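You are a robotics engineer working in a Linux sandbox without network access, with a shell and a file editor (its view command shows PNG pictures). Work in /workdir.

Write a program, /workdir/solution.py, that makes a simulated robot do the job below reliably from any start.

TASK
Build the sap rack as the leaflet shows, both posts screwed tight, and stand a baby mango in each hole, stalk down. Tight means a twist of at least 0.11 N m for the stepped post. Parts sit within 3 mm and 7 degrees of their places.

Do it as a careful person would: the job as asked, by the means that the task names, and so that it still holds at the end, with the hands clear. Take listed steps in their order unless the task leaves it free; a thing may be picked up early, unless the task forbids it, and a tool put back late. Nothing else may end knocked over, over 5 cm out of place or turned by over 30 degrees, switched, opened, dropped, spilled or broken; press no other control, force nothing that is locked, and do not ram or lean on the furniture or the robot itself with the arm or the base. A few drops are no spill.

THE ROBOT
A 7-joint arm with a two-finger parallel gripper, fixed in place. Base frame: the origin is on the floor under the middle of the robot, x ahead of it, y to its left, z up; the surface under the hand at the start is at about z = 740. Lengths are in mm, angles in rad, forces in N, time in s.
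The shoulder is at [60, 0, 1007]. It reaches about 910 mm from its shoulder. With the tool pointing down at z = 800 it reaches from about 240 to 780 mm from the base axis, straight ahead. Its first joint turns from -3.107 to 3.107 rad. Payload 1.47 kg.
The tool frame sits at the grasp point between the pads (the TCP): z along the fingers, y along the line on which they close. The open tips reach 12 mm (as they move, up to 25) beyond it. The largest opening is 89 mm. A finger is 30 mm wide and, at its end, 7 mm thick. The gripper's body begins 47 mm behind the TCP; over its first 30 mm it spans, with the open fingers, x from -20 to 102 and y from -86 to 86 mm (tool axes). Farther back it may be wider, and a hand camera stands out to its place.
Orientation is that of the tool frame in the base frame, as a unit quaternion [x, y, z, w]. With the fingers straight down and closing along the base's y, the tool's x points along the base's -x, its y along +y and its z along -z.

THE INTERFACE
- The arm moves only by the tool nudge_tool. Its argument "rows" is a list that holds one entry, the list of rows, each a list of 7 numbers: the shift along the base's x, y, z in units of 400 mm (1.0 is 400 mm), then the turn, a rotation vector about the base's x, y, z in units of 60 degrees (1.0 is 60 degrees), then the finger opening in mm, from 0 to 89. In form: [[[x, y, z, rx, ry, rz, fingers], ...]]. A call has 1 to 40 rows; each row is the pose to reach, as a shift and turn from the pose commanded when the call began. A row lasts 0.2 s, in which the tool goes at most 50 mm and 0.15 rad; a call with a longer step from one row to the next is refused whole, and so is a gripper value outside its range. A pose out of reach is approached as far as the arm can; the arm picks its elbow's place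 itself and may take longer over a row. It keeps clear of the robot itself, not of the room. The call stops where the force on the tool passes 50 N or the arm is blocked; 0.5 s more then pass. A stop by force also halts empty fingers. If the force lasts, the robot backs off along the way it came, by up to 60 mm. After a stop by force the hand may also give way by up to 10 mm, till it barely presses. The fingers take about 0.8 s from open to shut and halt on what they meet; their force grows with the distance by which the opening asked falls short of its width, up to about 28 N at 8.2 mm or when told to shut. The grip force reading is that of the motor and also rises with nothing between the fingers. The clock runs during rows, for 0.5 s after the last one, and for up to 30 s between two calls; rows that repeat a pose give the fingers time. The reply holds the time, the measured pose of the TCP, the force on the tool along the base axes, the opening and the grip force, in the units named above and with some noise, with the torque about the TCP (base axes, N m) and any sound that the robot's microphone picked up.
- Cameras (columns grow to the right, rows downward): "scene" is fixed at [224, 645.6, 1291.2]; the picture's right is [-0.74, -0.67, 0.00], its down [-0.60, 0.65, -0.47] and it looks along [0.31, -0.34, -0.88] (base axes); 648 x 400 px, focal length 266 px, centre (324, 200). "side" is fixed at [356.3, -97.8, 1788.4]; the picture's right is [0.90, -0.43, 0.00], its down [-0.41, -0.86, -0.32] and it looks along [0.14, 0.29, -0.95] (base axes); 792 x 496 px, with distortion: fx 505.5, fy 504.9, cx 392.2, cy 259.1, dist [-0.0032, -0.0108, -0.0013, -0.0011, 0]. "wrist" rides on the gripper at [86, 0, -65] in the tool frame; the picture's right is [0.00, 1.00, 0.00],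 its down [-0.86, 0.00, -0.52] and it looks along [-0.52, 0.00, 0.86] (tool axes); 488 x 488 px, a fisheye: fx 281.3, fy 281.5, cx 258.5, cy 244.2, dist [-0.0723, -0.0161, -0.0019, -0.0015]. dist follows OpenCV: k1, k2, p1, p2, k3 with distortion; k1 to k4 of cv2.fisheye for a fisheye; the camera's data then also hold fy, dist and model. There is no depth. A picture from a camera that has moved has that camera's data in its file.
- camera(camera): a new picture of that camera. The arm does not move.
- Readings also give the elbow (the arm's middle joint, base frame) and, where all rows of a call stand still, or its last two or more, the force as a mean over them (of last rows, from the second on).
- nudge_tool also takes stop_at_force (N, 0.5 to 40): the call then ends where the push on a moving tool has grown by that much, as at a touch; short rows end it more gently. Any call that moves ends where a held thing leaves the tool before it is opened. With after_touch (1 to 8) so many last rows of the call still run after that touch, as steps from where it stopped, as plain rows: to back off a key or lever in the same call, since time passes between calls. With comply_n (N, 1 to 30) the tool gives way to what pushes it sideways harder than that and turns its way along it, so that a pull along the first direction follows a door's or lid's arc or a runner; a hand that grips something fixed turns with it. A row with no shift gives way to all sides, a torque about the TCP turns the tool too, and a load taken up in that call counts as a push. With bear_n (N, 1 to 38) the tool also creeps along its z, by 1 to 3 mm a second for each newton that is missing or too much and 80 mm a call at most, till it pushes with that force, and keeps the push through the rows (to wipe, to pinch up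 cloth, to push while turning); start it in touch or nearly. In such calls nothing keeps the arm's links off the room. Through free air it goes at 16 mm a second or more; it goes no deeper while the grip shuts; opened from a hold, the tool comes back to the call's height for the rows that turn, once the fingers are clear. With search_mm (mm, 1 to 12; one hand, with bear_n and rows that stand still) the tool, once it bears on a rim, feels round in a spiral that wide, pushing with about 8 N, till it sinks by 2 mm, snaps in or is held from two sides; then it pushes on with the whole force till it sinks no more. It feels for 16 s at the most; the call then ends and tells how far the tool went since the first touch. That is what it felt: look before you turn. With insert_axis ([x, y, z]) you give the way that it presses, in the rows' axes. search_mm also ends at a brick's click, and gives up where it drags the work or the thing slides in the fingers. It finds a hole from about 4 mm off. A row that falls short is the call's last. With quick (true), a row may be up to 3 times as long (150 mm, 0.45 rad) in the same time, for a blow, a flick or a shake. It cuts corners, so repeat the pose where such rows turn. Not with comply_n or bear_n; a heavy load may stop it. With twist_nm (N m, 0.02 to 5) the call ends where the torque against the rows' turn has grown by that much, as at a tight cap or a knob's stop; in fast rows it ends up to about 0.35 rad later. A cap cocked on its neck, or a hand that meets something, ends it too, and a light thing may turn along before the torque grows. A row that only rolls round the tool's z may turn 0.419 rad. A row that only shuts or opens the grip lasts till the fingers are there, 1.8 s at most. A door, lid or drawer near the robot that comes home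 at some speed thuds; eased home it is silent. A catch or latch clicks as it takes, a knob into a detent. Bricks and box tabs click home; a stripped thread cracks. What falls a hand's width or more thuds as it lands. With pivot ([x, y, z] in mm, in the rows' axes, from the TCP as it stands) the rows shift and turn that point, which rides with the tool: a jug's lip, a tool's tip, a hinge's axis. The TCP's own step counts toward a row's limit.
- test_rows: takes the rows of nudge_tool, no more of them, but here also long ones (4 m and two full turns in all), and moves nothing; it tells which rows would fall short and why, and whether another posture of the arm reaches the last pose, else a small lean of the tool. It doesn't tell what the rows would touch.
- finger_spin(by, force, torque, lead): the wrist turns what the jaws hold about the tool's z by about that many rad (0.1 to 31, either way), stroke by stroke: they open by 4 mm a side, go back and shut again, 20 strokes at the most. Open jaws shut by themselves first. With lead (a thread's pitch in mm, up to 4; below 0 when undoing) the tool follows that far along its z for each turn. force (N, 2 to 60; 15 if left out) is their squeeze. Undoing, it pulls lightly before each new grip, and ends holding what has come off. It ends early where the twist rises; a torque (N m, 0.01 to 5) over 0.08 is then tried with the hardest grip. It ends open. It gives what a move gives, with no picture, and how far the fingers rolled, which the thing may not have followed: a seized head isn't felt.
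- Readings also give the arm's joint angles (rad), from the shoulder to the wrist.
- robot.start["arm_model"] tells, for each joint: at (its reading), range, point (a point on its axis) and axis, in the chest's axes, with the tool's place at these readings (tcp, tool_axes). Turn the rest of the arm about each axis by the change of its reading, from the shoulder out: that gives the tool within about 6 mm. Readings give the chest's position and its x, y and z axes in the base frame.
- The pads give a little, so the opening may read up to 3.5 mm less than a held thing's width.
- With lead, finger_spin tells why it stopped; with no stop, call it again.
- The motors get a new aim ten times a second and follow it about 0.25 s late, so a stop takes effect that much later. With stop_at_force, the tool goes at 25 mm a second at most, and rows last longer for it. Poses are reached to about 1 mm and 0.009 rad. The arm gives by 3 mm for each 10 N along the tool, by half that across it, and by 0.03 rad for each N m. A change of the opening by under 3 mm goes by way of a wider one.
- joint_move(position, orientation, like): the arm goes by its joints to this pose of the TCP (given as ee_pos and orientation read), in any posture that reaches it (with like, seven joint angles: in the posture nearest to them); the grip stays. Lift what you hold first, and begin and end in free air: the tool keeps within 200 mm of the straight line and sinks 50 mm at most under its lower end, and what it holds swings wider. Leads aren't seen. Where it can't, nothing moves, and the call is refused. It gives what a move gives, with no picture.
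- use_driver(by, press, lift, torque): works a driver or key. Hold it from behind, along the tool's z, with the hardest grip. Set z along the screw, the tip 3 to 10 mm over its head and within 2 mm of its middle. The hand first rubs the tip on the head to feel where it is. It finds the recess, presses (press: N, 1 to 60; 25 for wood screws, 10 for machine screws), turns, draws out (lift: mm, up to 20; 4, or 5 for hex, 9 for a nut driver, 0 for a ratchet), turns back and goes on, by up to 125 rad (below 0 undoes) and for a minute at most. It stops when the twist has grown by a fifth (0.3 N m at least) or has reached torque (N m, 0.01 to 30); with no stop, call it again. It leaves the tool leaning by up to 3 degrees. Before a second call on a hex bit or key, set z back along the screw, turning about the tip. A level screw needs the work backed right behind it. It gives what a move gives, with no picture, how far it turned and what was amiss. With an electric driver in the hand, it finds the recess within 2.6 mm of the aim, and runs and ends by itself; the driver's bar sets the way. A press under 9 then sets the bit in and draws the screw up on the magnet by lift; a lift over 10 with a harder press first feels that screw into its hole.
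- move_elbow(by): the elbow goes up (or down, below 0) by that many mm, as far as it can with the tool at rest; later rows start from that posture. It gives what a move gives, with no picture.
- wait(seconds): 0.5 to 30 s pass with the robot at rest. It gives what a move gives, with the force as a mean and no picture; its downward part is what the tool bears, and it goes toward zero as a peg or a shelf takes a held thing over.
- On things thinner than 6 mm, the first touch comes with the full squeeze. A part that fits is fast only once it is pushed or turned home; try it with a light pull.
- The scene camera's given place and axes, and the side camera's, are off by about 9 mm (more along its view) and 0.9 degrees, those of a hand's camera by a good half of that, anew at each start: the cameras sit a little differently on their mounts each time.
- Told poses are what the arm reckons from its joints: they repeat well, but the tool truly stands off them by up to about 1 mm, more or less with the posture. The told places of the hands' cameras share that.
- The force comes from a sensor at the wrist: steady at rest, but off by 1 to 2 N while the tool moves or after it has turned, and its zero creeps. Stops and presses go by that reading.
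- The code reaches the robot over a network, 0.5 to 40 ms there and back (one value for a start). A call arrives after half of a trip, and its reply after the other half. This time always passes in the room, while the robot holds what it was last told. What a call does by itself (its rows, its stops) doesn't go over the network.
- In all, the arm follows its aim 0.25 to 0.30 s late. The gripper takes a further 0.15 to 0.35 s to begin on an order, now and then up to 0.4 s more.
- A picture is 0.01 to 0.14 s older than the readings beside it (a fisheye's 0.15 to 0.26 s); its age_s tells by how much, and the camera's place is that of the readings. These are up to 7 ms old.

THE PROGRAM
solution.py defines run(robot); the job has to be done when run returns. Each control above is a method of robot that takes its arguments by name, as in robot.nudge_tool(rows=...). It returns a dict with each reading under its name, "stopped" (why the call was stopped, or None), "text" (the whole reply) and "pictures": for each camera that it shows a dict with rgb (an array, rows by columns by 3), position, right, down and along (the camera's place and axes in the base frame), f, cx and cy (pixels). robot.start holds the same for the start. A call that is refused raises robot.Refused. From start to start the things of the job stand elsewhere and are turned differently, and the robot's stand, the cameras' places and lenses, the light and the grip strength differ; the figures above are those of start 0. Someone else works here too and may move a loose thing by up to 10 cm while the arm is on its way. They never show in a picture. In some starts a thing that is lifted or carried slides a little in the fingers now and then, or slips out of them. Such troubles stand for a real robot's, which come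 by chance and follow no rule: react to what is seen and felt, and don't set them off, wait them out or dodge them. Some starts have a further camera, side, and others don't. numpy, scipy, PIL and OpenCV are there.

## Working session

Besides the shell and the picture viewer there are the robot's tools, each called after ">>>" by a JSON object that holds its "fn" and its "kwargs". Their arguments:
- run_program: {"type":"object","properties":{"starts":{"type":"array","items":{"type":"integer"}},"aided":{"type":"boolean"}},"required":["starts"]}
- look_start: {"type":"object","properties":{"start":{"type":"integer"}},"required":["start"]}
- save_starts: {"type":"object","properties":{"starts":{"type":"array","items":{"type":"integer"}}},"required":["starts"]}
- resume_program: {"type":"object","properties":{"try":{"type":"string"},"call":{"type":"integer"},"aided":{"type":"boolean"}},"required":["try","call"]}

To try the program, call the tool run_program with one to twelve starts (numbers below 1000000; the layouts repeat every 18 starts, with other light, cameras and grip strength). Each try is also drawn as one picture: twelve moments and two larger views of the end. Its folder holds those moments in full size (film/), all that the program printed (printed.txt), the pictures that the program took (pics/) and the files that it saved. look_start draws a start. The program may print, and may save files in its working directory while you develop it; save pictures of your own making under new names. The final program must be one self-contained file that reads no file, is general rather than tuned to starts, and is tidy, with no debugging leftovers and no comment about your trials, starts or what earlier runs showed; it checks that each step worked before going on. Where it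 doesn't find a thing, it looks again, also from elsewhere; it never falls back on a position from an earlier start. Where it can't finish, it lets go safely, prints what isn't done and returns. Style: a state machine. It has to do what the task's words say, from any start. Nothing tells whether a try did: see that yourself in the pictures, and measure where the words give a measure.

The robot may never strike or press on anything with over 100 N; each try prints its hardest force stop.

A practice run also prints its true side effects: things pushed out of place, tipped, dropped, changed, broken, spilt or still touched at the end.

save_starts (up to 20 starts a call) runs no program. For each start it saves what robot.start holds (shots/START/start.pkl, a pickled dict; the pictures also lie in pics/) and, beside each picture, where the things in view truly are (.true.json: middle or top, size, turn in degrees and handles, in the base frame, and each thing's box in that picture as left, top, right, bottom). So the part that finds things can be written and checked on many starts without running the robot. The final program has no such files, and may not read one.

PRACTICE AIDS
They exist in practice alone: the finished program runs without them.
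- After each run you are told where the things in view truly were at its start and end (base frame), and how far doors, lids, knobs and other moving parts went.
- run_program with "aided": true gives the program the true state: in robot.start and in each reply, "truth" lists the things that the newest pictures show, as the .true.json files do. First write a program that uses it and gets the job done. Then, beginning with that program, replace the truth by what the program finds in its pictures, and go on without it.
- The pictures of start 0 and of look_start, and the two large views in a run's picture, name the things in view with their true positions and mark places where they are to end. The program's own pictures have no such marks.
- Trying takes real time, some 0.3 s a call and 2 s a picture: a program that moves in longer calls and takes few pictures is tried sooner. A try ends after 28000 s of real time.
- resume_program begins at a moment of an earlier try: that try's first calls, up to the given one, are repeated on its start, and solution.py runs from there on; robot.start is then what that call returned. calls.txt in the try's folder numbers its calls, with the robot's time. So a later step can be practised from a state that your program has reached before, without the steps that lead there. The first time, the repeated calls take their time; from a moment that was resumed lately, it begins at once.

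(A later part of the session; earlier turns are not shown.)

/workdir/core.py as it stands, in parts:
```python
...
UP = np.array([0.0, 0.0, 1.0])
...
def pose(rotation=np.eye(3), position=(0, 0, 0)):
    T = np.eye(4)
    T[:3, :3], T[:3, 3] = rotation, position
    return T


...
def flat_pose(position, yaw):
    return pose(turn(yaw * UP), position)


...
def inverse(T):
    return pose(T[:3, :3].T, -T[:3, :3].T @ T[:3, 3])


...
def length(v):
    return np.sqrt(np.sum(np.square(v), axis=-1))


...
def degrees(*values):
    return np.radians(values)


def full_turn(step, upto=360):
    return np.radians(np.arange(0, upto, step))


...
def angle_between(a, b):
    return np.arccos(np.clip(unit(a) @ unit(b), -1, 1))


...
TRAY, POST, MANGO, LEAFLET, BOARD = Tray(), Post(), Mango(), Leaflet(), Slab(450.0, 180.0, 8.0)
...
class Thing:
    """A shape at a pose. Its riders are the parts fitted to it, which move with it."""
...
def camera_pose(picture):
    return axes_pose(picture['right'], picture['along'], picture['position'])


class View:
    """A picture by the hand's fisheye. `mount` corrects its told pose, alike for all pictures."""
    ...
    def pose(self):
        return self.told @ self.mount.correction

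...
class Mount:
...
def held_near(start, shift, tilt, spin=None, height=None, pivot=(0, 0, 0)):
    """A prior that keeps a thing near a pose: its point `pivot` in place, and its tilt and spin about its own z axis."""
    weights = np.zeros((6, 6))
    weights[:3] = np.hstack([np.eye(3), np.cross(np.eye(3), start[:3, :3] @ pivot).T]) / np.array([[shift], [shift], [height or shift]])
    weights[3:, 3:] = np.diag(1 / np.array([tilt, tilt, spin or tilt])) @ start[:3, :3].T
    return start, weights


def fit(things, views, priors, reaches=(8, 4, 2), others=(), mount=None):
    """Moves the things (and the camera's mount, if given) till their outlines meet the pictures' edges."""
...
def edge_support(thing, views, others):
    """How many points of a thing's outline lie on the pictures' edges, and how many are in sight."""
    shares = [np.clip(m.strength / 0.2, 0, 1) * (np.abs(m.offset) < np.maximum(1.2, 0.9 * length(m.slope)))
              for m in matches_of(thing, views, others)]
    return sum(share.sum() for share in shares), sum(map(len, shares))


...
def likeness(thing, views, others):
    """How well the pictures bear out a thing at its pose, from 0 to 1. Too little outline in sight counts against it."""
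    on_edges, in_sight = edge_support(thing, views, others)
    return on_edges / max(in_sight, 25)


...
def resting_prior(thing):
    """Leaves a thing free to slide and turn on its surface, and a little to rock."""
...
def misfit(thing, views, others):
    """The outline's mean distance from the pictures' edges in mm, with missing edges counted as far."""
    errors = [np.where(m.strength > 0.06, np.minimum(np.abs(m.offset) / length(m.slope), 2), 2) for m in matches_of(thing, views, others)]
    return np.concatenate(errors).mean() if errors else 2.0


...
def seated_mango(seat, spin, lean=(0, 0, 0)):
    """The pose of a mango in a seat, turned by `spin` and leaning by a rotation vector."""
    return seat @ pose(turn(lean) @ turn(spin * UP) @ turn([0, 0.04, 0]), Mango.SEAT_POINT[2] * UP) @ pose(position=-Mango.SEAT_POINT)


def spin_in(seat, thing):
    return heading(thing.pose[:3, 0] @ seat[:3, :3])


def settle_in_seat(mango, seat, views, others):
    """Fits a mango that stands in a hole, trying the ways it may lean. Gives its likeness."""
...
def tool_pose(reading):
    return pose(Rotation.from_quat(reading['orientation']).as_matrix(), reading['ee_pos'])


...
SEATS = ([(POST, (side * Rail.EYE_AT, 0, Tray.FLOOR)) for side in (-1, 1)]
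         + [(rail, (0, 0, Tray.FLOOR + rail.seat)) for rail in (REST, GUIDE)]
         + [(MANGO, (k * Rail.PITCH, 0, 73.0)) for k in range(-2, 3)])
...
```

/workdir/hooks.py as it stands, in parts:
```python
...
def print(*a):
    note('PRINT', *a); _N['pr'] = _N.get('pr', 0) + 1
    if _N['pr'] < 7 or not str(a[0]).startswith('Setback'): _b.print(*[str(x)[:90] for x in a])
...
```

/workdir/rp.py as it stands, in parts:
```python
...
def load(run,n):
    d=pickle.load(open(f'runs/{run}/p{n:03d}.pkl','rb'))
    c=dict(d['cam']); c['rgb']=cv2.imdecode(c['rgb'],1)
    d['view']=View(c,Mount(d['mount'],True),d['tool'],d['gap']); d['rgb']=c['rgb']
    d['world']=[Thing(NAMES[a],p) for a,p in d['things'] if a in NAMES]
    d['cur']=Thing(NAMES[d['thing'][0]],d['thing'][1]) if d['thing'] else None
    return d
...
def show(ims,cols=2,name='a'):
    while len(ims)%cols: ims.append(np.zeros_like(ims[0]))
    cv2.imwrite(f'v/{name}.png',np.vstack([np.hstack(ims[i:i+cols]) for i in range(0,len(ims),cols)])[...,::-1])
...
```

>>> {"fn": "run_program", "kwargs": {"starts": [880110,768674,518907,607000,678588,572552,233973,373564,853428,711301,292658,884698]}}

```text
start 880110: the program ran to its end; ended at 1107 s after 647 calls; force stops 0; side effects: none; picture: runs/039_start880110/film.png
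truly, at the start (base frame, mm): rest rail middle [428.0, 202.0, 765.0], turned -45.0 degrees; guide rail middle [601.0, 375.0, 765.0], turned -45.0 degrees; baby mango middle [353.0, 604.0, 771.0], turned -37.0 degrees; baby mango middle [233.0, 555.0, 771.0], turned 50.0 degrees; baby mango middle [201.0, 432.0, 771.0], turned 127.0 degrees; baby mango middle [824.0, 121.0, 771.0], turned 140.0 degrees; baby mango middle [686.0, -25.0, 771.0], turned -57.0 degrees; stepped post middle [460.0, 656.0, 791.0], turned 76.0 degrees; stepped post middle [734.0, 109.0, 799.0], turned -45.0 degrees; drip tray middle [509.0, 283.0, 756.0], turned -45.0 degrees; sap rack board middle [509.0, 283.0, 749.0], turned -45.0 degrees
truly, at the end (base frame, mm): rest rail middle [510.0, 282.0, 783.0], turned -45.0 degrees; guide rail middle [511.0, 282.0, 841.0], turned -45.0 degrees; baby mango middle [619.0, 174.0, 821.0], turned -43.0 degrees; baby mango middle [510.0, 281.0, 821.0], turned -56.0 degrees; baby mango middle [458.0, 335.0, 820.0], turned -113.0 degrees; baby mango middle [402.0, 388.0, 820.0], turned -51.0 degrees; baby mango middle [565.0, 230.0, 821.0], turned -74.0 degrees; stepped post middle [362.0, 429.0, 803.0], turned 30.0 degrees; stepped post middle [658.0, 136.0, 803.0], turned -27.0 degrees; drip tray middle [510.0, 282.0, 756.0], turned -45.0 degrees; sap rack board middle [509.0, 283.0, 749.0], turned -45.0 degrees; sap rack leaflet middle [744.0, 534.0, 873.0], turned -36.0 degrees
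Setback: a move ended early (stopped in row 10: the held thing left the tool; the commanded pose is now the measured one).
The sap rack is built and filled.

start 768674: the program ran to its end; ended at 1070 s after 621 calls; force stops 0; side effects: none; picture: runs/039_start768674/film.png
truly, at the start (base frame, mm): rest rail middle [463.0, 166.0, 765.0], turned -45.0 degrees; guide rail middle [636.0, 339.0, 765.0], turned -45.0 degrees; baby mango middle [388.0, 569.0, 771.0], turned -37.0 degrees; baby mango middle [269.0, 519.0, 771.0], turned 50.0 degrees; baby mango middle [237.0, 396.0, 771.0], turned 127.0 degrees; baby mango middle [860.0, 85.0, 771.0], turned 140.0 degrees; baby mango middle [722.0, -60.0, 771.0], turned -57.0 degrees; stepped post middle [166.0, 460.0, 799.0], turned 59.0 degrees; stepped post middle [824.0, -97.0, 799.0], turned 139.0 degrees; drip tray middle [544.0, 247.0, 756.0], turned -45.0 degrees; sap rack board middle [544.0, 247.0, 749.0], turned -45.0 degrees; sap rack leaflet middle [738.0, 521.0, 873.0], turned -46.0 degrees
truly, at the end (base frame, mm): rest rail middle [543.0, 247.0, 783.0], turned -45.0 degrees; guide rail middle [544.0, 246.0, 841.0], turned -45.0 degrees; baby mango middle [491.0, 299.0, 820.0], turned -15.0 degrees; baby mango middle [652.0, 139.0, 821.0], turned -34.0 degrees; baby mango middle [598.0, 192.0, 820.0], turned -61.0 degrees; baby mango middle [437.0, 353.0, 820.0], turned -87.0 degrees; baby mango middle [544.0, 249.0, 820.0], turned -64.0 degrees; stepped post middle [396.0, 393.0, 803.0], turned 46.0 degrees; stepped post middle [691.0, 100.0, 803.0], turned 158.0 degrees; drip tray middle [544.0, 247.0, 756.0], turned -45.0 degrees; sap rack board middle [544.0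, 247.0, 749.0], turned -45.0 degrees; sap rack leaflet middle [738.0, 521.0, 873.0], turned -46.0 degrees
The sap rack is built and filled.

start 518907: the program ran to its end; ended at 990 s after 569 calls; force stops 0; side effects: none; picture: runs/039_start518907/film.png
truly, at the start (base frame, mm): rest rail middle [345.0, -210.0, 765.0], turned -90.0 degrees; guide rail middle [590.0, -210.0, 765.0], turned -90.0 degrees; baby mango middle [577.0, 128.0, 771.0], turned -82.0 degrees; baby mango middle [457.0, 177.0, 771.0], turned 5.0 degrees; baby mango middle [347.0, 113.0, 771.0], turned 82.0 degrees; baby mango middle [681.0, -501.0, 763.0], turned 86.0 degrees; baby mango middle [368.0, -553.0, 771.0], turned -102.0 degrees; stepped post middle [465.0, 99.0, 799.0], turned -110.0 degrees; stepped post middle [529.0, -499.0, 799.0], turned 94.0 degrees; drip tray middle [460.0, -210.0, 756.0], turned -90.0 degrees; sap rack board middle [460.0, -210.0, 749.0], turned -90.0 degrees
truly, at the end (base frame, mm): rest rail middle [458.0, -210.0, 783.0], turned -90.0 degrees; guide rail middle [459.0, -209.0, 841.0], turned -90.0 degrees; baby mango middle [459.0, -210.0, 820.0], turned -83.0 degrees; baby mango middle [458.0, -363.0, 820.0], turned -109.0 degrees; baby mango middle [459.0, -134.0, 820.0], turned 121.0 degrees; baby mango middle [459.0, -58.0, 821.0], turned 86.0 degrees; baby mango middle [459.0, -287.0, 821.0], turned -89.0 degrees; stepped post middle [459.0, -2.0, 803.0], turned -106.0 degrees; stepped post middle [459.0, -418.0, 803.0], turned 99.0 degrees; drip tray middle [459.0, -210.0, 756.0], turned -90.0 degrees; sap rack board middle [460.0, -210.0, 749.0], turned -90.0 degrees
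The sap rack is built and filled.

start 607000: the program ran to its end; ended at 1081 s after 609 calls; force stops 0; side effects: none; picture: runs/039_start607000/film.png
truly, at the start (base frame, mm): rest rail middle [291.0, -165.0, 760.0], turned 91.0 degrees; guide rail middle [590.0, -160.0, 765.0], turned -90.0 degrees; baby mango middle [577.0, 178.0, 771.0], turned -82.0 degrees; baby mango middle [457.0, 227.0, 771.0], turned 5.0 degrees; baby mango middle [348.0, 163.0, 771.0], turned 82.0 degrees; baby mango middle [568.0, -498.0, 771.0], turned 95.0 degrees; baby mango middle [367.0, -503.0, 771.0], turned -102.0 degrees; stepped post middle [732.0, 189.0, 753.0], turned 115.0 degrees; stepped post middle [343.0, -598.0, 799.0], turned -157.0 degrees; drip tray middle [460.0, -160.0, 756.0], turned -90.0 degrees; sap rack board middle [460.0, -160.0, 749.0], turned -90.0 degrees
truly, at the end (base frame, mm): rest rail middle [459.0, -160.0, 783.0], turned -90.0 degrees; guide rail middle [460.0, -160.0, 841.0], turned -90.0 degrees; baby mango middle [460.0, -160.0, 820.0], turned 68.0 degrees; baby mango middle [461.0, -236.0, 820.0], turned -97.0 degrees; baby mango middle [459.0, -312.0, 821.0], turned -90.0 degrees; baby mango middle [462.0, -8.0, 821.0], turned 117.0 degrees; baby mango middle [459.0, -84.0, 820.0], turned 49.0 degrees; stepped post middle [460.0, 48.0, 803.0], turned -75.0 degrees; stepped post middle [460.0, -368.0, 803.0], turned -127.0 degrees; drip tray middle [460.0, -160.0, 756.0], turned -90.0 degrees; sap rack board middle [460.0, -160.0, 749.0], turned -90.0 degrees; sap rack leaflet middle [777.0, -160.0, 873.0], turned -95.0 degrees
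The sap rack is built and filled.

start 678588: the program ran to its end; ended at 1073 s after 588 calls; force stops 0; side effects: none; picture: runs/039_start678588/film.png
truly, at the start (base frame, mm): rest rail middle [428.0, 272.0, 765.0], turned -45.0 degrees; guide rail middle [601.0, 446.0, 765.0], turned -45.0 degrees; baby mango middle [401.0, 762.0, 764.0], turned -13.0 degrees; baby mango middle [233.0, 625.0, 771.0], turned 50.0 degrees; baby mango middle [201.0, 502.0, 771.0], turned 127.0 degrees; baby mango middle [881.0, 282.0, 765.0], turned 54.0 degrees; baby mango middle [686.0, 46.0, 771.0], turned -57.0 degrees; stepped post middle [130.0, 573.0, 799.0], turned -163.0 degrees; stepped post middle [593.0, 35.0, 799.0], turned -45.0 degrees
truly, at the end (base frame, mm): rest rail middle [508.0, 353.0, 783.0], turned -45.0 degrees; guide rail middle [508.0, 353.0, 841.0], turned -45.0 degrees; baby mango middle [617.0, 245.0, 820.0], turned -26.0 degrees; baby mango middle [402.0, 461.0, 821.0], turned -89.0 degrees; baby mango middle [508.0, 354.0, 820.0], turned -72.0 degrees; baby mango middle [563.0, 300.0, 821.0], turned -47.0 degrees; baby mango middle [454.0, 406.0, 820.0], turned -53.0 degrees; stepped post middle [362.0, 500.0, 803.0], turned -178.0 degrees; stepped post middle [655.0, 206.0, 803.0], turned -29.0 degrees; drip tray middle [509.0, 353.0, 756.0], turned -45.0 degrees; sap rack board middle [509.0, 354.0, 749.0], turned -45.0 degrees; sap rack leaflet middle [740.0, 575.0, 873.0], turned -39.0 degrees
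The sap rack is built and filled.

start 572552: the program ran to its end; ended at 1030 s after 610 calls; force stops 0; side effects: none; picture: runs/039_start572552/film.png
truly, at the start (base frame, mm): rest rail middle [356.0, -178.0, 765.0], turned -88.0 degrees; guide rail middle [590.0, -160.0, 765.0], turned -90.0 degrees; baby mango middle [674.0, 202.0, 764.0], turned -40.0 degrees; baby mango middle [457.0, 227.0, 771.0], turned 5.0 degrees; baby mango middle [348.0, 163.0, 771.0], turned 82.0 degrees; baby mango middle [568.0, -498.0, 771.0], turned 95.0 degrees; baby mango middle [367.0, -503.0, 771.0], turned -102.0 degrees; stepped post middle [404.0, 378.0, 753.0], turned 174.0 degrees; stepped post middle [540.0, -596.0, 799.0], turned 129.0 degrees; drip tray middle [460.0, -160.0, 756.0], turned -90.0 degrees; sap rack board middle [460.0, -160.0, 749.0], turned -90.0 degrees
truly, at the end (base frame, mm): rest rail middle [460.0, -160.0, 783.0], turned -90.0 degrees; guide rail middle [460.0, -160.0, 841.0], turned -90.0 degrees; baby mango middle [460.0, -83.0, 821.0], turned 83.0 degrees; baby mango middle [460.0, -237.0, 821.0], turned -86.0 degrees; baby mango middle [459.0, -312.0, 821.0], turned -81.0 degrees; baby mango middle [461.0, -6.0, 820.0], turned -5.0 degrees; baby mango middle [460.0, -161.0, 820.0], turned 105.0 degrees; stepped post middle [460.0, 48.0, 803.0], turned -32.0 degrees; stepped post middle [460.0, -368.0, 803.0], turned 99.0 degrees; drip tray middle [460.0, -160.0, 756.0], turned -90.0 degrees; sap rack board middle [460.0, -160.0, 749.0], turned -90.0 degrees; sap rack leaflet middle [791.0, -220.0, 873.0], turned -81.0 degrees
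Setback: the baby mango slipped out.
The sap rack is built and filled.

start 233973: the program ran to its end; ended at 974 s after 554 calls; force stops 0; side effects: none; picture: runs/039_start233973/film.png
truly, at the start (base frame, mm): rest rail middle [227.0, 278.0, 765.0], turned 140.0 degrees; guide rail middle [424.0, 481.0, 765.0], turned -45.0 degrees; baby mango middle [176.0, 710.0, 771.0], turned -37.0 degrees; baby mango middle [57.0, 661.0, 771.0], turned 50.0 degrees; baby mango middle [25.0, 538.0, 771.0], turned 127.0 degrees; baby mango middle [648.0, 227.0, 771.0], turned 140.0 degrees; baby mango middle [510.0, 81.0, 771.0], turned -57.0 degrees; stepped post middle [121.0, 786.0, 799.0], turned 72.0 degrees; stepped post middle [614.0, 163.0, 799.0], turned -88.0 degrees; drip tray middle [332.0, 389.0, 756.0], turned -45.0 degrees; sap rack board middle [332.0, 389.0, 749.0], turned -45.0 degrees; sap rack leaflet middle [494.0, 692.0, 873.0], turned -50.0 degrees
truly, at the end (base frame, mm): rest rail middle [330.0, 389.0, 783.0], turned -45.0 degrees; guide rail middle [331.0, 390.0, 841.0], turned -45.0 degrees; baby mango middle [438.0, 281.0, 820.0], turned -21.0 degrees; baby mango middle [384.0, 334.0, 820.0], turned -43.0 degrees; baby mango middle [222.0, 496.0, 820.0], turned -42.0 degrees; baby mango middle [330.0, 388.0, 820.0], turned -63.0 degrees; baby mango middle [277.0, 443.0, 820.0], turned -70.0 degrees; stepped post middle [184.0, 537.0, 803.0], turned 29.0 degrees; stepped post middle [477.0, 242.0, 803.0], turned -70.0 degrees; drip tray middle [331.0, 389.0, 756.0], turned -45.0 degrees; sap rack board middle [332.0, 389.0, 749.0], turned -45.0 degrees; sap rack leaflet middle [494.0, 692.0, 873.0],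 turned -50.0 degrees
The sap rack is built and filled.

start 373564: the program ran to its end; ended at 1047 s after 574 calls; force stops 0; side effects: none; picture: runs/039_start373564/film.png
truly, at the start (base frame, mm): rest rail middle [271.0, 244.0, 765.0], turned 137.0 degrees; guide rail middle [460.0, 446.0, 765.0], turned -45.0 degrees; baby mango middle [282.0, 804.0, 763.0], turned -35.0 degrees; baby mango middle [92.0, 625.0, 771.0], turned 50.0 degrees; baby mango middle [60.0, 502.0, 771.0], turned 127.0 degrees; baby mango middle [751.0, 269.0, 763.0], turned 174.0 degrees; baby mango middle [545.0, 46.0, 771.0], turned -57.0 degrees; stepped post middle [257.0, 627.0, 799.0], turned -142.0 degrees; stepped post middle [682.0, 107.0, 799.0], turned 133.0 degrees; drip tray middle [368.0, 354.0, 756.0], turned -45.0 degrees; sap rack board middle [368.0, 354.0, 749.0], turned -45.0 degrees
truly, at the end (base frame, mm): rest rail middle [366.0, 353.0, 783.0], turned 135.0 degrees; guide rail middle [367.0, 354.0, 841.0], turned -45.0 degrees; baby mango middle [259.0, 461.0, 820.0], turned -39.0 degrees; baby mango middle [366.0, 353.0, 820.0], turned -61.0 degrees; baby mango middle [475.0, 245.0, 820.0], turned 14.0 degrees; baby mango middle [312.0, 407.0, 820.0], turned -53.0 degrees; baby mango middle [420.0, 299.0, 820.0], turned -15.0 degrees; stepped post middle [219.0, 500.0, 803.0], turned -154.0 degrees; stepped post middle [515.0, 206.0, 803.0], turned 148.0 degrees; drip tray middle [367.0, 353.0, 756.0], turned -45.0 degrees; sap rack board middle [368.0, 354.0, 749.0], turned -45.0 degrees; sap rack leaflet middle [533.0, 636.0, 873.0], turned -47.0 degrees
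The sap rack is built and filled.

start 853428: the program ran to its end; ended at 1004 s after 567 calls; force stops 0; side effects: none; picture: runs/039_start853428/film.png
truly, at the start (base frame, mm): rest rail middle [392.0, 308.0, 765.0], turned -45.0 degrees; guide rail middle [566.0, 481.0, 765.0], turned -45.0 degrees; baby mango middle [317.0, 710.0, 771.0], turned -37.0 degrees; baby mango middle [198.0, 661.0, 771.0], turned 50.0 degrees; baby mango middle [166.0, 538.0, 771.0], turned 127.0 degrees; baby mango middle [830.0, 346.0, 763.0], turned -141.0 degrees; baby mango middle [651.0, 81.0, 771.0], turned -57.0 degrees; stepped post middle [97.0, 617.0, 799.0], turned 119.0 degrees; stepped post middle [709.0, 207.0, 799.0], turned -162.0 degrees; drip tray middle [474.0, 389.0, 756.0], turned -45.0 degrees; sap rack board middle [474.0, 389.0, 749.0], turned -45.0 degrees
truly, at the end (base frame, mm): rest rail middle [474.0, 390.0, 783.0], turned -45.0 degrees; guide rail middle [474.0, 389.0, 841.0], turned -45.0 degrees; baby mango middle [528.0, 336.0, 821.0], turned -37.0 degrees; baby mango middle [366.0, 496.0, 820.0], turned -82.0 degrees; baby mango middle [420.0, 444.0, 821.0], turned -46.0 degrees; baby mango middle [582.0, 282.0, 821.0], turned -22.0 degrees; baby mango middle [474.0, 389.0, 820.0], turned 3.0 degrees; stepped post middle [326.0, 536.0, 803.0], turned 107.0 degrees; stepped post middle [622.0, 243.0, 803.0], turned 156.0 degrees; drip tray middle [474.0, 390.0, 756.0], turned -45.0 degrees; sap rack board middle [474.0, 389.0, 749.0], turned -45.0 degrees; sap rack leaflet middle [641.0, 679.0, 873.0], turned -51.0 degrees
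Setback: the stepped post cannot be brought to its place.
The sap rack is built and filled.

start 711301: the program ran to its end; ended at 1087 s after 616 calls; force stops 0; side effects: none; picture: runs/039_start711301/film.png
truly, at the start (base frame, mm): rest rail middle [357.0, 272.0, 765.0], turned -45.0 degrees; guide rail middle [530.0, 446.0, 765.0], turned -45.0 degrees; baby mango middle [282.0, 675.0, 771.0], turned -37.0 degrees; baby mango middle [163.0, 625.0, 771.0], turned 50.0 degrees; baby mango middle [130.0, 502.0, 771.0], turned 127.0 degrees; baby mango middle [754.0, 191.0, 771.0], turned 140.0 degrees; baby mango middle [616.0, 46.0, 771.0], turned -57.0 degrees; stepped post middle [471.0, 778.0, 791.0], turned -113.0 degrees; stepped post middle [694.0, 81.0, 799.0], turned 146.0 degrees; drip tray middle [438.0, 354.0, 756.0], turned -45.0 degrees; sap rack board middle [438.0, 354.0, 749.0], turned -45.0 degrees
truly, at the end (base frame, mm): rest rail middle [438.0, 353.0, 783.0], turned -45.0 degrees; guide rail middle [439.0, 352.0, 841.0], turned -45.0 degrees; baby mango middle [493.0, 299.0, 820.0], turned -28.0 degrees; baby mango middle [439.0, 353.0, 821.0], turned -32.0 degrees; baby mango middle [385.0, 406.0, 820.0], turned -57.0 degrees; baby mango middle [550.0, 247.0, 821.0], turned -120.0 degrees; baby mango middle [331.0, 460.0, 820.0], turned -48.0 degrees; stepped post middle [292.0, 500.0, 803.0], turned -126.0 degrees; stepped post middle [586.0, 205.0, 803.0], turned 161.0 degrees; drip tray middle [439.0, 353.0, 756.0], turned -45.0 degrees; sap rack board middle [438.0, 354.0, 749.0], turned -45.0 degrees; sap rack leaflet middle [695.0, 581.0, 873.0], turned -40.0 degrees
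The sap rack is built and filled.

start 292658: the program ran to its end; ended at 1114 s after 639 calls; force stops 0; side effects: none; picture: runs/039_start292658/film.png
truly, at the start (base frame, mm): rest rail middle [397.0, 182.0, 762.0], turned 142.0 degrees; guide rail middle [566.0, 410.0, 765.0], turned -45.0 degrees; baby mango middle [317.0, 640.0, 771.0], turned -37.0 degrees; baby mango middle [198.0, 590.0, 771.0], turned 50.0 degrees; baby mango middle [166.0, 467.0, 771.0], turned 127.0 degrees; baby mango middle [789.0, 156.0, 771.0], turned 140.0 degrees; baby mango middle [651.0, 11.0, 771.0], turned -57.0 degrees; stepped post middle [93.0, 687.0, 753.0], turned -166.0 degrees; stepped post middle [565.0, -26.0, 799.0], turned 40.0 degrees; drip tray middle [474.0, 318.0, 756.0], turned -45.0 degrees; sap rack board middle [474.0, 318.0, 749.0], turned -45.0 degrees; sap rack leaflet middle [718.0, 548.0, 873.0], turned -44.0 degrees
truly, at the end (base frame, mm): rest rail middle [473.0, 318.0, 783.0], turned 135.0 degrees; guide rail middle [474.0, 317.0, 841.0], turned -45.0 degrees; baby mango middle [527.0, 264.0, 821.0], turned -40.0 degrees; baby mango middle [474.0, 319.0, 821.0], turned -58.0 degrees; baby mango middle [365.0, 425.0, 820.0], turned -54.0 degrees; baby mango middle [581.0, 209.0, 821.0], turned -1.0 degrees; baby mango middle [418.0, 371.0, 820.0], turned -40.0 degrees; stepped post middle [326.0, 465.0, 803.0], turned -21.0 degrees; stepped post middle [620.0, 170.0, 803.0], turned 57.0 degrees; drip tray middle [473.0, 318.0, 756.0], turned -45.0 degrees; sap rack board middle [474.0, 318.0, 749.0], turned -45.0 degrees; sap rack leaflet middle [718.0, 548.0, 873.0], turned -44.0 degrees
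The sap rack is built and filled.

start 884698: the program ran to its end; ended at 1120 s after 664 calls; force stops 0; side effects: none; picture: runs/039_start884698/film.png
truly, at the start (base frame, mm): rest rail middle [357.0, 202.0, 765.0], turned -45.0 degrees; guide rail middle [530.0, 375.0, 765.0], turned -45.0 degrees; baby mango middle [282.0, 604.0, 771.0], turned -37.0 degrees; baby mango middle [163.0, 555.0, 771.0], turned 50.0 degrees; baby mango middle [131.0, 432.0, 771.0], turned 127.0 degrees; baby mango middle [754.0, 120.0, 771.0], turned 140.0 degrees; baby mango middle [616.0, -25.0, 771.0], turned -57.0 degrees; stepped post middle [351.0, 708.0, 753.0], turned 127.0 degrees; stepped post middle [785.0, 282.0, 791.0], turned 100.0 degrees; drip tray middle [438.0, 283.0, 756.0], turned -45.0 degrees; sap rack board middle [438.0, 283.0, 749.0], turned -45.0 degrees; sap rack leaflet middle [588.0, 591.0, 873.0], turned -46.0 degrees
truly, at the end (base frame, mm): rest rail middle [437.0, 283.0, 783.0], turned -45.0 degrees; guide rail middle [437.0, 282.0, 841.0], turned -45.0 degrees; baby mango middle [490.0, 228.0, 820.0], turned -9.0 degrees; baby mango middle [383.0, 336.0, 820.0], turned -14.0 degrees; baby mango middle [329.0, 390.0, 820.0], turned -65.0 degrees; baby mango middle [545.0, 175.0, 821.0], turned -34.0 degrees; baby mango middle [437.0, 283.0, 820.0], turned -34.0 degrees; stepped post middle [290.0, 429.0, 803.0], turned 128.0 degrees; stepped post middle [585.0, 135.0, 803.0], turned 85.0 degrees; drip tray middle [437.0, 282.0, 756.0], turned -45.0 degrees; sap rack board middle [438.0, 283.0, 749.0], turned -45.0 degrees; sap rack leaflet middle [588.0, 591.0, 873.0], turned -46.0 degrees
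The sap rack is built and filled.
```

```bash
cd /workdir; cp core.py good_039.py; ls runs/039_start711301 runs/039_start711301/pics | head -20; ls runs/039_start711301/pics | wc -l; head -3 runs/039_start880110/calls.txt; grep -n 'left the tool' runs/039_start880110/calls.txt | cut -c1-300; tail -5 runs/039_start711301/calls.txt | cut -c1-250
```

```text
runs/039_start711301:
calls.txt
film
film.png
pics
printed.txt
solution.py

runs/039_start711301/pics:
000_scene.json
000_scene.png
000_side.json
000_side.png
000_wrist.json
000_wrist.png
005_wrist.json
005_wrist.png
008_wrist.json
008_wrist.png
012_wrist.json
254
1 1.6 s nudge_tool
2 5.0 s joint_move
3 6.0 s wait
608 1081.6 s camera
609 1084.0 s joint_move
610 1085.0 s wait
611 1085.0 s camera
612 1087.4 s nudge_tool
```

View /workdir/runs/039_start711301/film.png

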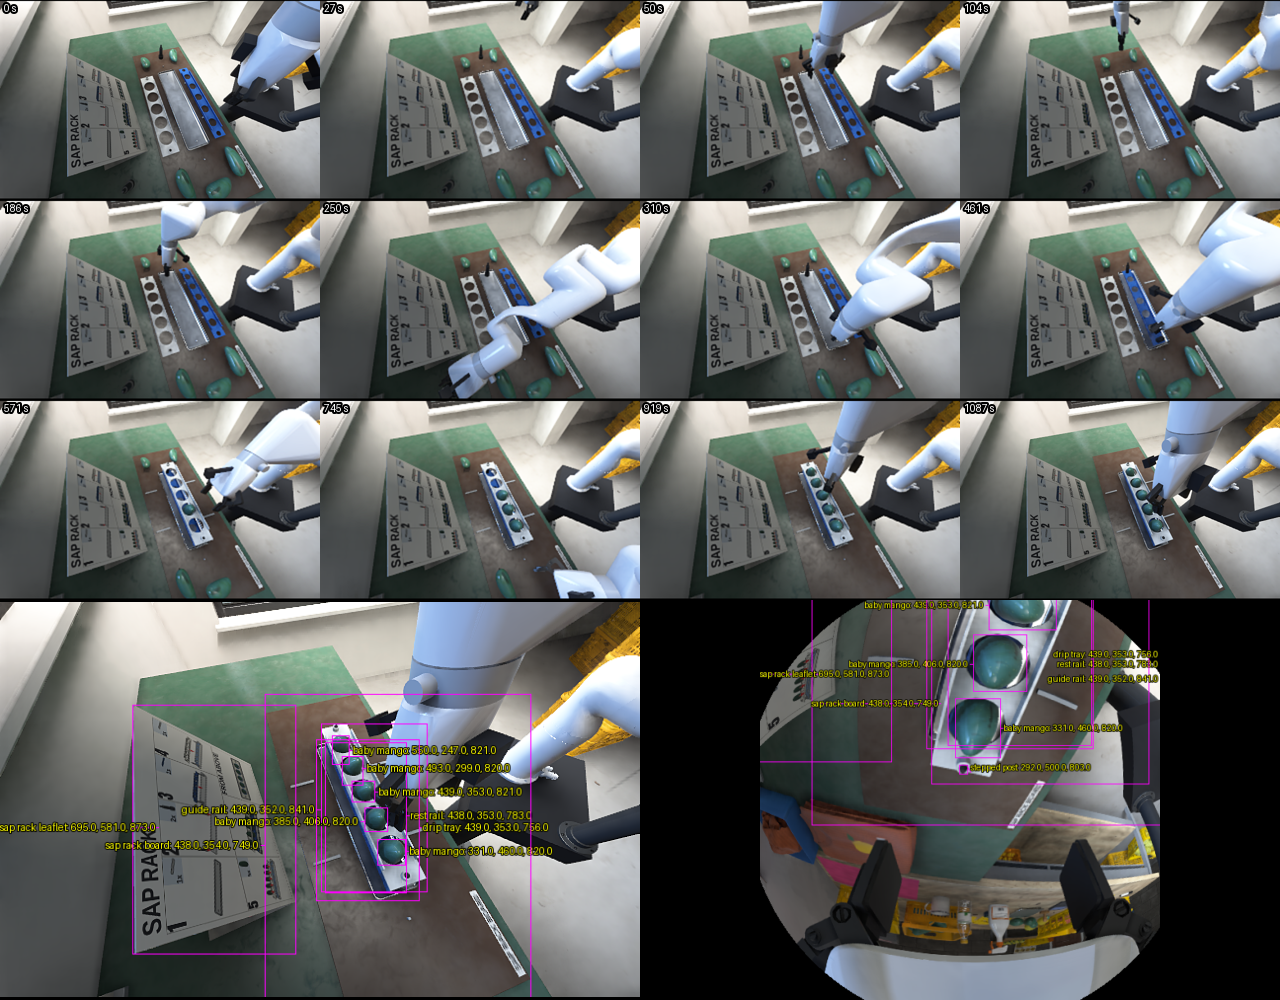

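```bash
cd /workdir && cat > cl.py <<'E'
"""replay helpers for clean runs (pics/ only)"""
from rp import *
import json, glob
def pics(run):
    out={}
    for f in sorted(glob.glob(f'runs/{run}/pics/*_wrist.json')):
        out[int(f.split('/')[-1].split('_')[0])]=f
    return out
def view(f,mount,gap=89):
    j=json.load(open(f)); return j
E
cat runs/039_start711301/pics/005_wrist.json | head -c 900; echo; ls runs/039_start711301/pics | grep png | sed 's/_wrist.png//' | tr '\n' ' '; grep -n 'pics\|camera' runs/039_start711301/calls.txt | tail -30 | cut -d: -f2 | tr '\n' ';'
```

```text
{"position": [99.0, 443.2, 1176.9], "right": [0.9959, -0.0908, 0.0004], "down": [-0.0907, -0.9948, 0.046], "along": [-0.0037, -0.0458, -0.9989], "f": 281.3, "cx": 258.5, "cy": 244.2, "fy": 281.5, "dist": [-0.0723, -0.0161, -0.0019, -0.0015], "model": "fisheye", "age_s": 0.223}
000_scene.png 000_side.png 000 005 008 012 015 019 024 029 034 038 042 047 051 056 059 067 070 093 097 101 105 113 116 123 130 142 145 149 152 159 162 181 184 188 191 196 199 205 208 219 223 227 230 234 237 244 247 257 260 265 268 272 275 283 291 301 306 310 313 327 330 334 337 341 344 352 359 370 373 377 380 384 387 394 403 414 417 421 425 429 432 439 444 455 458 462 465 469 472 480 484 495 498 502 506 522 525 529 532 536 540 544 547 560 563 567 570 575 578 582 585 589 592 608 611 616 619 623 626 642 645 649 653 657 660 477 899.6 s camera;480 903.1 s camera;484 907.9 s camera;487 912.3 s camera;491 917.0 s camera;494 920.5 s camera;498 926.7 s camera;501 930.2 s camera;514 952.6 s camera;517 956.1 s camera;521 960.8 s camera;524 964.3 s camera;528 968.6 s camera;531 972.1 s camera;535 977.0 s camera;538 980.8 s camera;542 986.8 s camera;545 990.3 s camera;561 1015.0 s camera;564 1018.5 s camera;568 1022.8 s camera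;571 1026.1 s camera;575 1034.1 s camera;578 1037.5 s camera;594 1064.0 s camera;597 1067.6 s camera;601 1072.3 s camera;604 1076.6 s camera;608 1081.6 s camera;611 1085.0 s camera;
```

```bash
cd /workdir && cat > cl.py <<'E'
"""replay helpers for clean runs (pics/ only)"""
from rp import *
import json, glob
st=pickle.load(open('shots/0/start.pkl','rb'))
def cam_offset(run):
    return inverse(tool_pose(st))@camera_pose(st['pictures']['wrist'])
def views(run,mount):
    out={}; C=cam_offset(run)
    for f in sorted(glob.glob(f'runs/{run}/pics/*_wrist.json')):
        j=json.load(open(f)); j['rgb']=cv2.imread(f[:-4]+'png')[...,::-1].copy(); out[int(f.split('/')[-1].split('_')[0])]=j
    return out,C
def mk(j,C,mount,gap=89):
    v=View(j,mount,camera_pose(j)@inverse(C),gap); v.raw=j['rgb']; return v
E
cat > t58.py <<'E'
from cl import *
run='039_start711301'; mount=Mount(pose(),True); P,C=views(run,mount)
rack=Thing(TRAY,flat_pose((439,352.5,747),np.radians(-45.1)))
for sh,at in SEATS[:4]: rack.riders.append(Thing(sh,rack.pose@pose(position=at)))
target=np.array([546.3,244.9,835])
near=[n for n,j in P.items() if n>440 and angle_between(target-np.array(j['position']),j['along'])<0.2 and length(target-np.array(j['position']))<330]
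print(near)
V=[mk(P[n],C,mount) for n in P if 238<n<250 or n>575]
others=[rack]+rack.riders+[Thing(MANGO,seated_mango(rack.pose@pose(position=at),0)) for sh,at in SEATS[4:]]
fit([rack],V,[held_near(rack.pose,1,0.001,0.002,0.5)],(8,5,3,2),others,mount=mount); print(mount.correction[:3,3],rack.at)
m=others[-1]; seat=rack.pose@pose(position=SEATS[-1][1])
W=[mk(P[n],C,mount) for n in near[-2:]]
for spin in full_turn(45):
    best=[]
    for lean in [(0, 0, 0), (0.16, 0, 0), (-0.16, 0, 0), (0, 0.16, 0), (0, -0.16, 0)]:
        m.pose=seated_mango(seat,spin,lean); fit([m],W,[resting_prior(m)],(8,4,2),others)
        best.append((misfit(m,W,others),m.pose))
    e,m.pose=min(best,key=lambda p:p[0]); print(round(np.degrees(spin)),round(e,3),round(np.degrees(spin_in(seat,m))),m.at-seat[:3,3],np.degrees(angle_between(m.axis,UP)).round(1),round(likeness(m,W,others),2))
show([cv2.resize(w.raw,None,fx=1.5,fy=1.5) for w in W],2)
E
python3 t58.py
```

```text
[495, 498, 502, 506, 522, 525]
[-5.4  2.9 -0.9] [438.8 352.4 746.5]
0 1.126 4 [0.6 1.1 2.9] 4.7 0.42
45 1.12 24 [0.2 1.1 0.6] 5.3 0.44
90 0.521 158 [ 0.8 -0.1  0.9] 4.2 0.76
135 0.434 172 [1.  0.3 0.6] 4.6 0.86
180 0.449 174 [0.9 0.5 0.6] 4.4 0.84
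225 0.442 171 [1.2 0.3 0.7] 4.3 0.85
270 0.552 -169 [0.2 0.9 1.3] 6.0 0.78
315 1.18 -14 [-0.1  1.5 -1.4] 1.6 0.4
```

View /workdir/v/a.png

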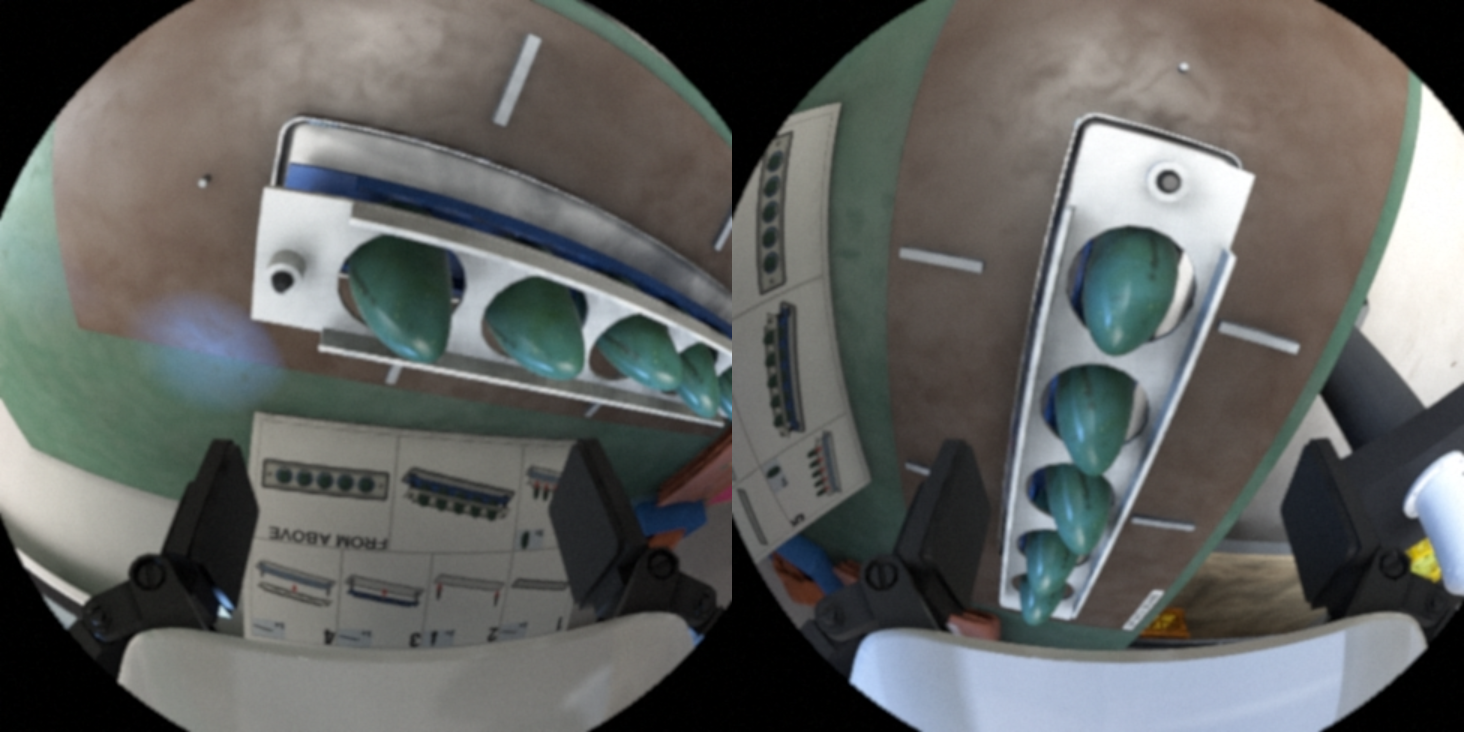

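```bash
cd /workdir && cat >> t58.py <<'E'
ms=others[-5:]
N=[n for n in P if n>=495]
for m_,(sh,at) in zip(ms,SEATS[4:]):
    settle_in_seat(m_,rack.pose@pose(position=at),[mk(P[n],C,mount) for n in (522,525,529,532,536,540,544,547)],others)
for a,b in zip(N[::2],N[1::2]):
    W=[mk(P[n],C,mount) for n in (a,b)]; s=''
    fit([rack],W,[held_near(rack.pose,1,0.001,0.002,0.3)],(3,2),others)
    for m_,(sh,at) in zip(ms,SEATS[4:]):
        seat=rack.pose@pose(position=at)
        if edge_support(m_,W,others)[1]>20:
            fit([m_],W,[resting_prior(m_)],(8,4,2),others); s+=f' {(m_.at-seat[:3,3])[:2]} {likeness(m_,W,others):.1f}|'
        else: s+='      -      |'
    print(a,b,rack.at[:2],s)
E
python3 t58.py | tail -17; awk '$1>455' runs/039_start711301/calls.txt | awk '{printf "%s ", substr($4,1,1)}'
```

```text
495 498 [438.5 352.9]  [-1.1  1. ] 0.9| [-1.6  1. ] 0.6| [-3.2 -3.6] 0.5| [ 1.5 -1.3] 0.7| [1.8 2.6] 0.8|
502 506 [438.6 353. ]       -      | [-3.6  2.1] 0.7| [-0.5 -6.2] 0.6| [ 1.3 -1.2] 0.9| [2.1 2.6] 0.8|
522 525 [438.7 352.9]  [-1.3  1.1] 0.6| [-2.4  2.3] 0.5| [-3.  -4.6] 0.7| [ 1.2 -0.3] 0.7| [1.1 0. ] 0.8|
529 532 [438.4 352.9]  [-1.5 -0.1] 0.9| [-2.1  2.4] 0.6| [-3.4 -4.5] 0.8| [ 1.2 -0.1] 0.8| [ 0.9 -0.6] 0.8|
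536 540 [438.5 353.1]  [-2.4  0.1] 0.8| [-1.7  1.5] 0.7| [-3.7 -4.3] 0.8| [ 1.4 -0.2] 0.7| [ 0.7 -1.2] 0.8|
544 547 [438.9 352.7]  [-2.5  0.8] 0.9| [-1.5  0.6] 0.8| [-3. -3.] 0.8| [1.5 0.4] 0.8| [ 1.1 -1.1] 0.8|
560 563 [438.4 352.9]  [ 0.4 -0.6] 0.8| [-0.8  0.3] 0.7| [ 0.5 -0.1] 0.8| [ 1.3 -0.2] 0.7| [ 1.4 -1.4] 0.7|
567 570 [438.5 352.9]  [ 0.3 -1.1] 0.9| [-6.8  4.7] 0.4| [ 0.8 -0.2] 0.6| [ 1.  -0.6] 0.8| [ 1.2 -1.5] 0.8|
575 578 [438.8 352.6]  [-1.2  0.6] 0.7| [-1.3 -0.1] 0.8| [ 1.4 -1.1] 0.7| [ 2.  -0.7] 0.7| [ 1.8 -0.9] 0.8|
582 585 [438.6 352.5]  [-1.6  0.7] 0.8| [-0.6  0.1] 0.7| [ 1.4 -0.5] 0.6| [-3.1  3.9] 0.5| [ 2.3 -0.1] 0.7|
589 592 [438.6 352.5]  [-1.6  0.5] 0.9| [-1.3 -0.1] 0.8| [2.  0.5] 0.7|      -      |      -      |
608 611 [439.2 352.3]  [-0.7 -0.6] 0.9| [-1.9  1.1] 0.8| [ 1.1 -0.4] 0.7| [ 1.2 -0.4] 0.7|      -      |
616 619 [438.9 352.8]  [-1.4 -0.6] 0.8| [-2.  1.] 0.7| [0.1 0.2] 0.8| [0.5 0.4] 0.7|      -      |
623 626 [439.2 352. ]  [-1.5 -0.9] 0.7| [-1.7  1. ] 0.9| [0.2 0.8] 0.8| [1.  1.2] 0.7|      -      |
642 645 [439.  352.3]  [-1.1 -0. ] 0.9| [-0.5 -0.4] 0.7| [-0.1  0.3] 0.7| [1.  0.6] 0.7|      -      |
649 653 [439.1 352.3]  [-0.5 -0.3] 0.9| [-0.2 -0.9] 0.7| [-0.2  0.5] 0.8| [0.2 0.1] 0.8| [3.1 1.6] 0.7|
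657 660 [439.4 352.2]  [-1.1  0.3] 0.9| [-0.8 -0.3] 0.8| [0.6 0.5] 0.7| [0.7 2.7] 0.8|      -      |
j w c n w c n n w n n w n n n n n n n j w c j w c n j w c j w c n j w c j w c n j w c n w c n n w n n n n n n n j w c j w c n j w c j w c n j w c j w c n j w c j w c n j w c n w c n n w n n w n n n n n n n j w c j w c n j w c j w c n j w c n w c n n w n n w n n n n n n n j w c j w c n j w c j w c n j w c j w c n 
```

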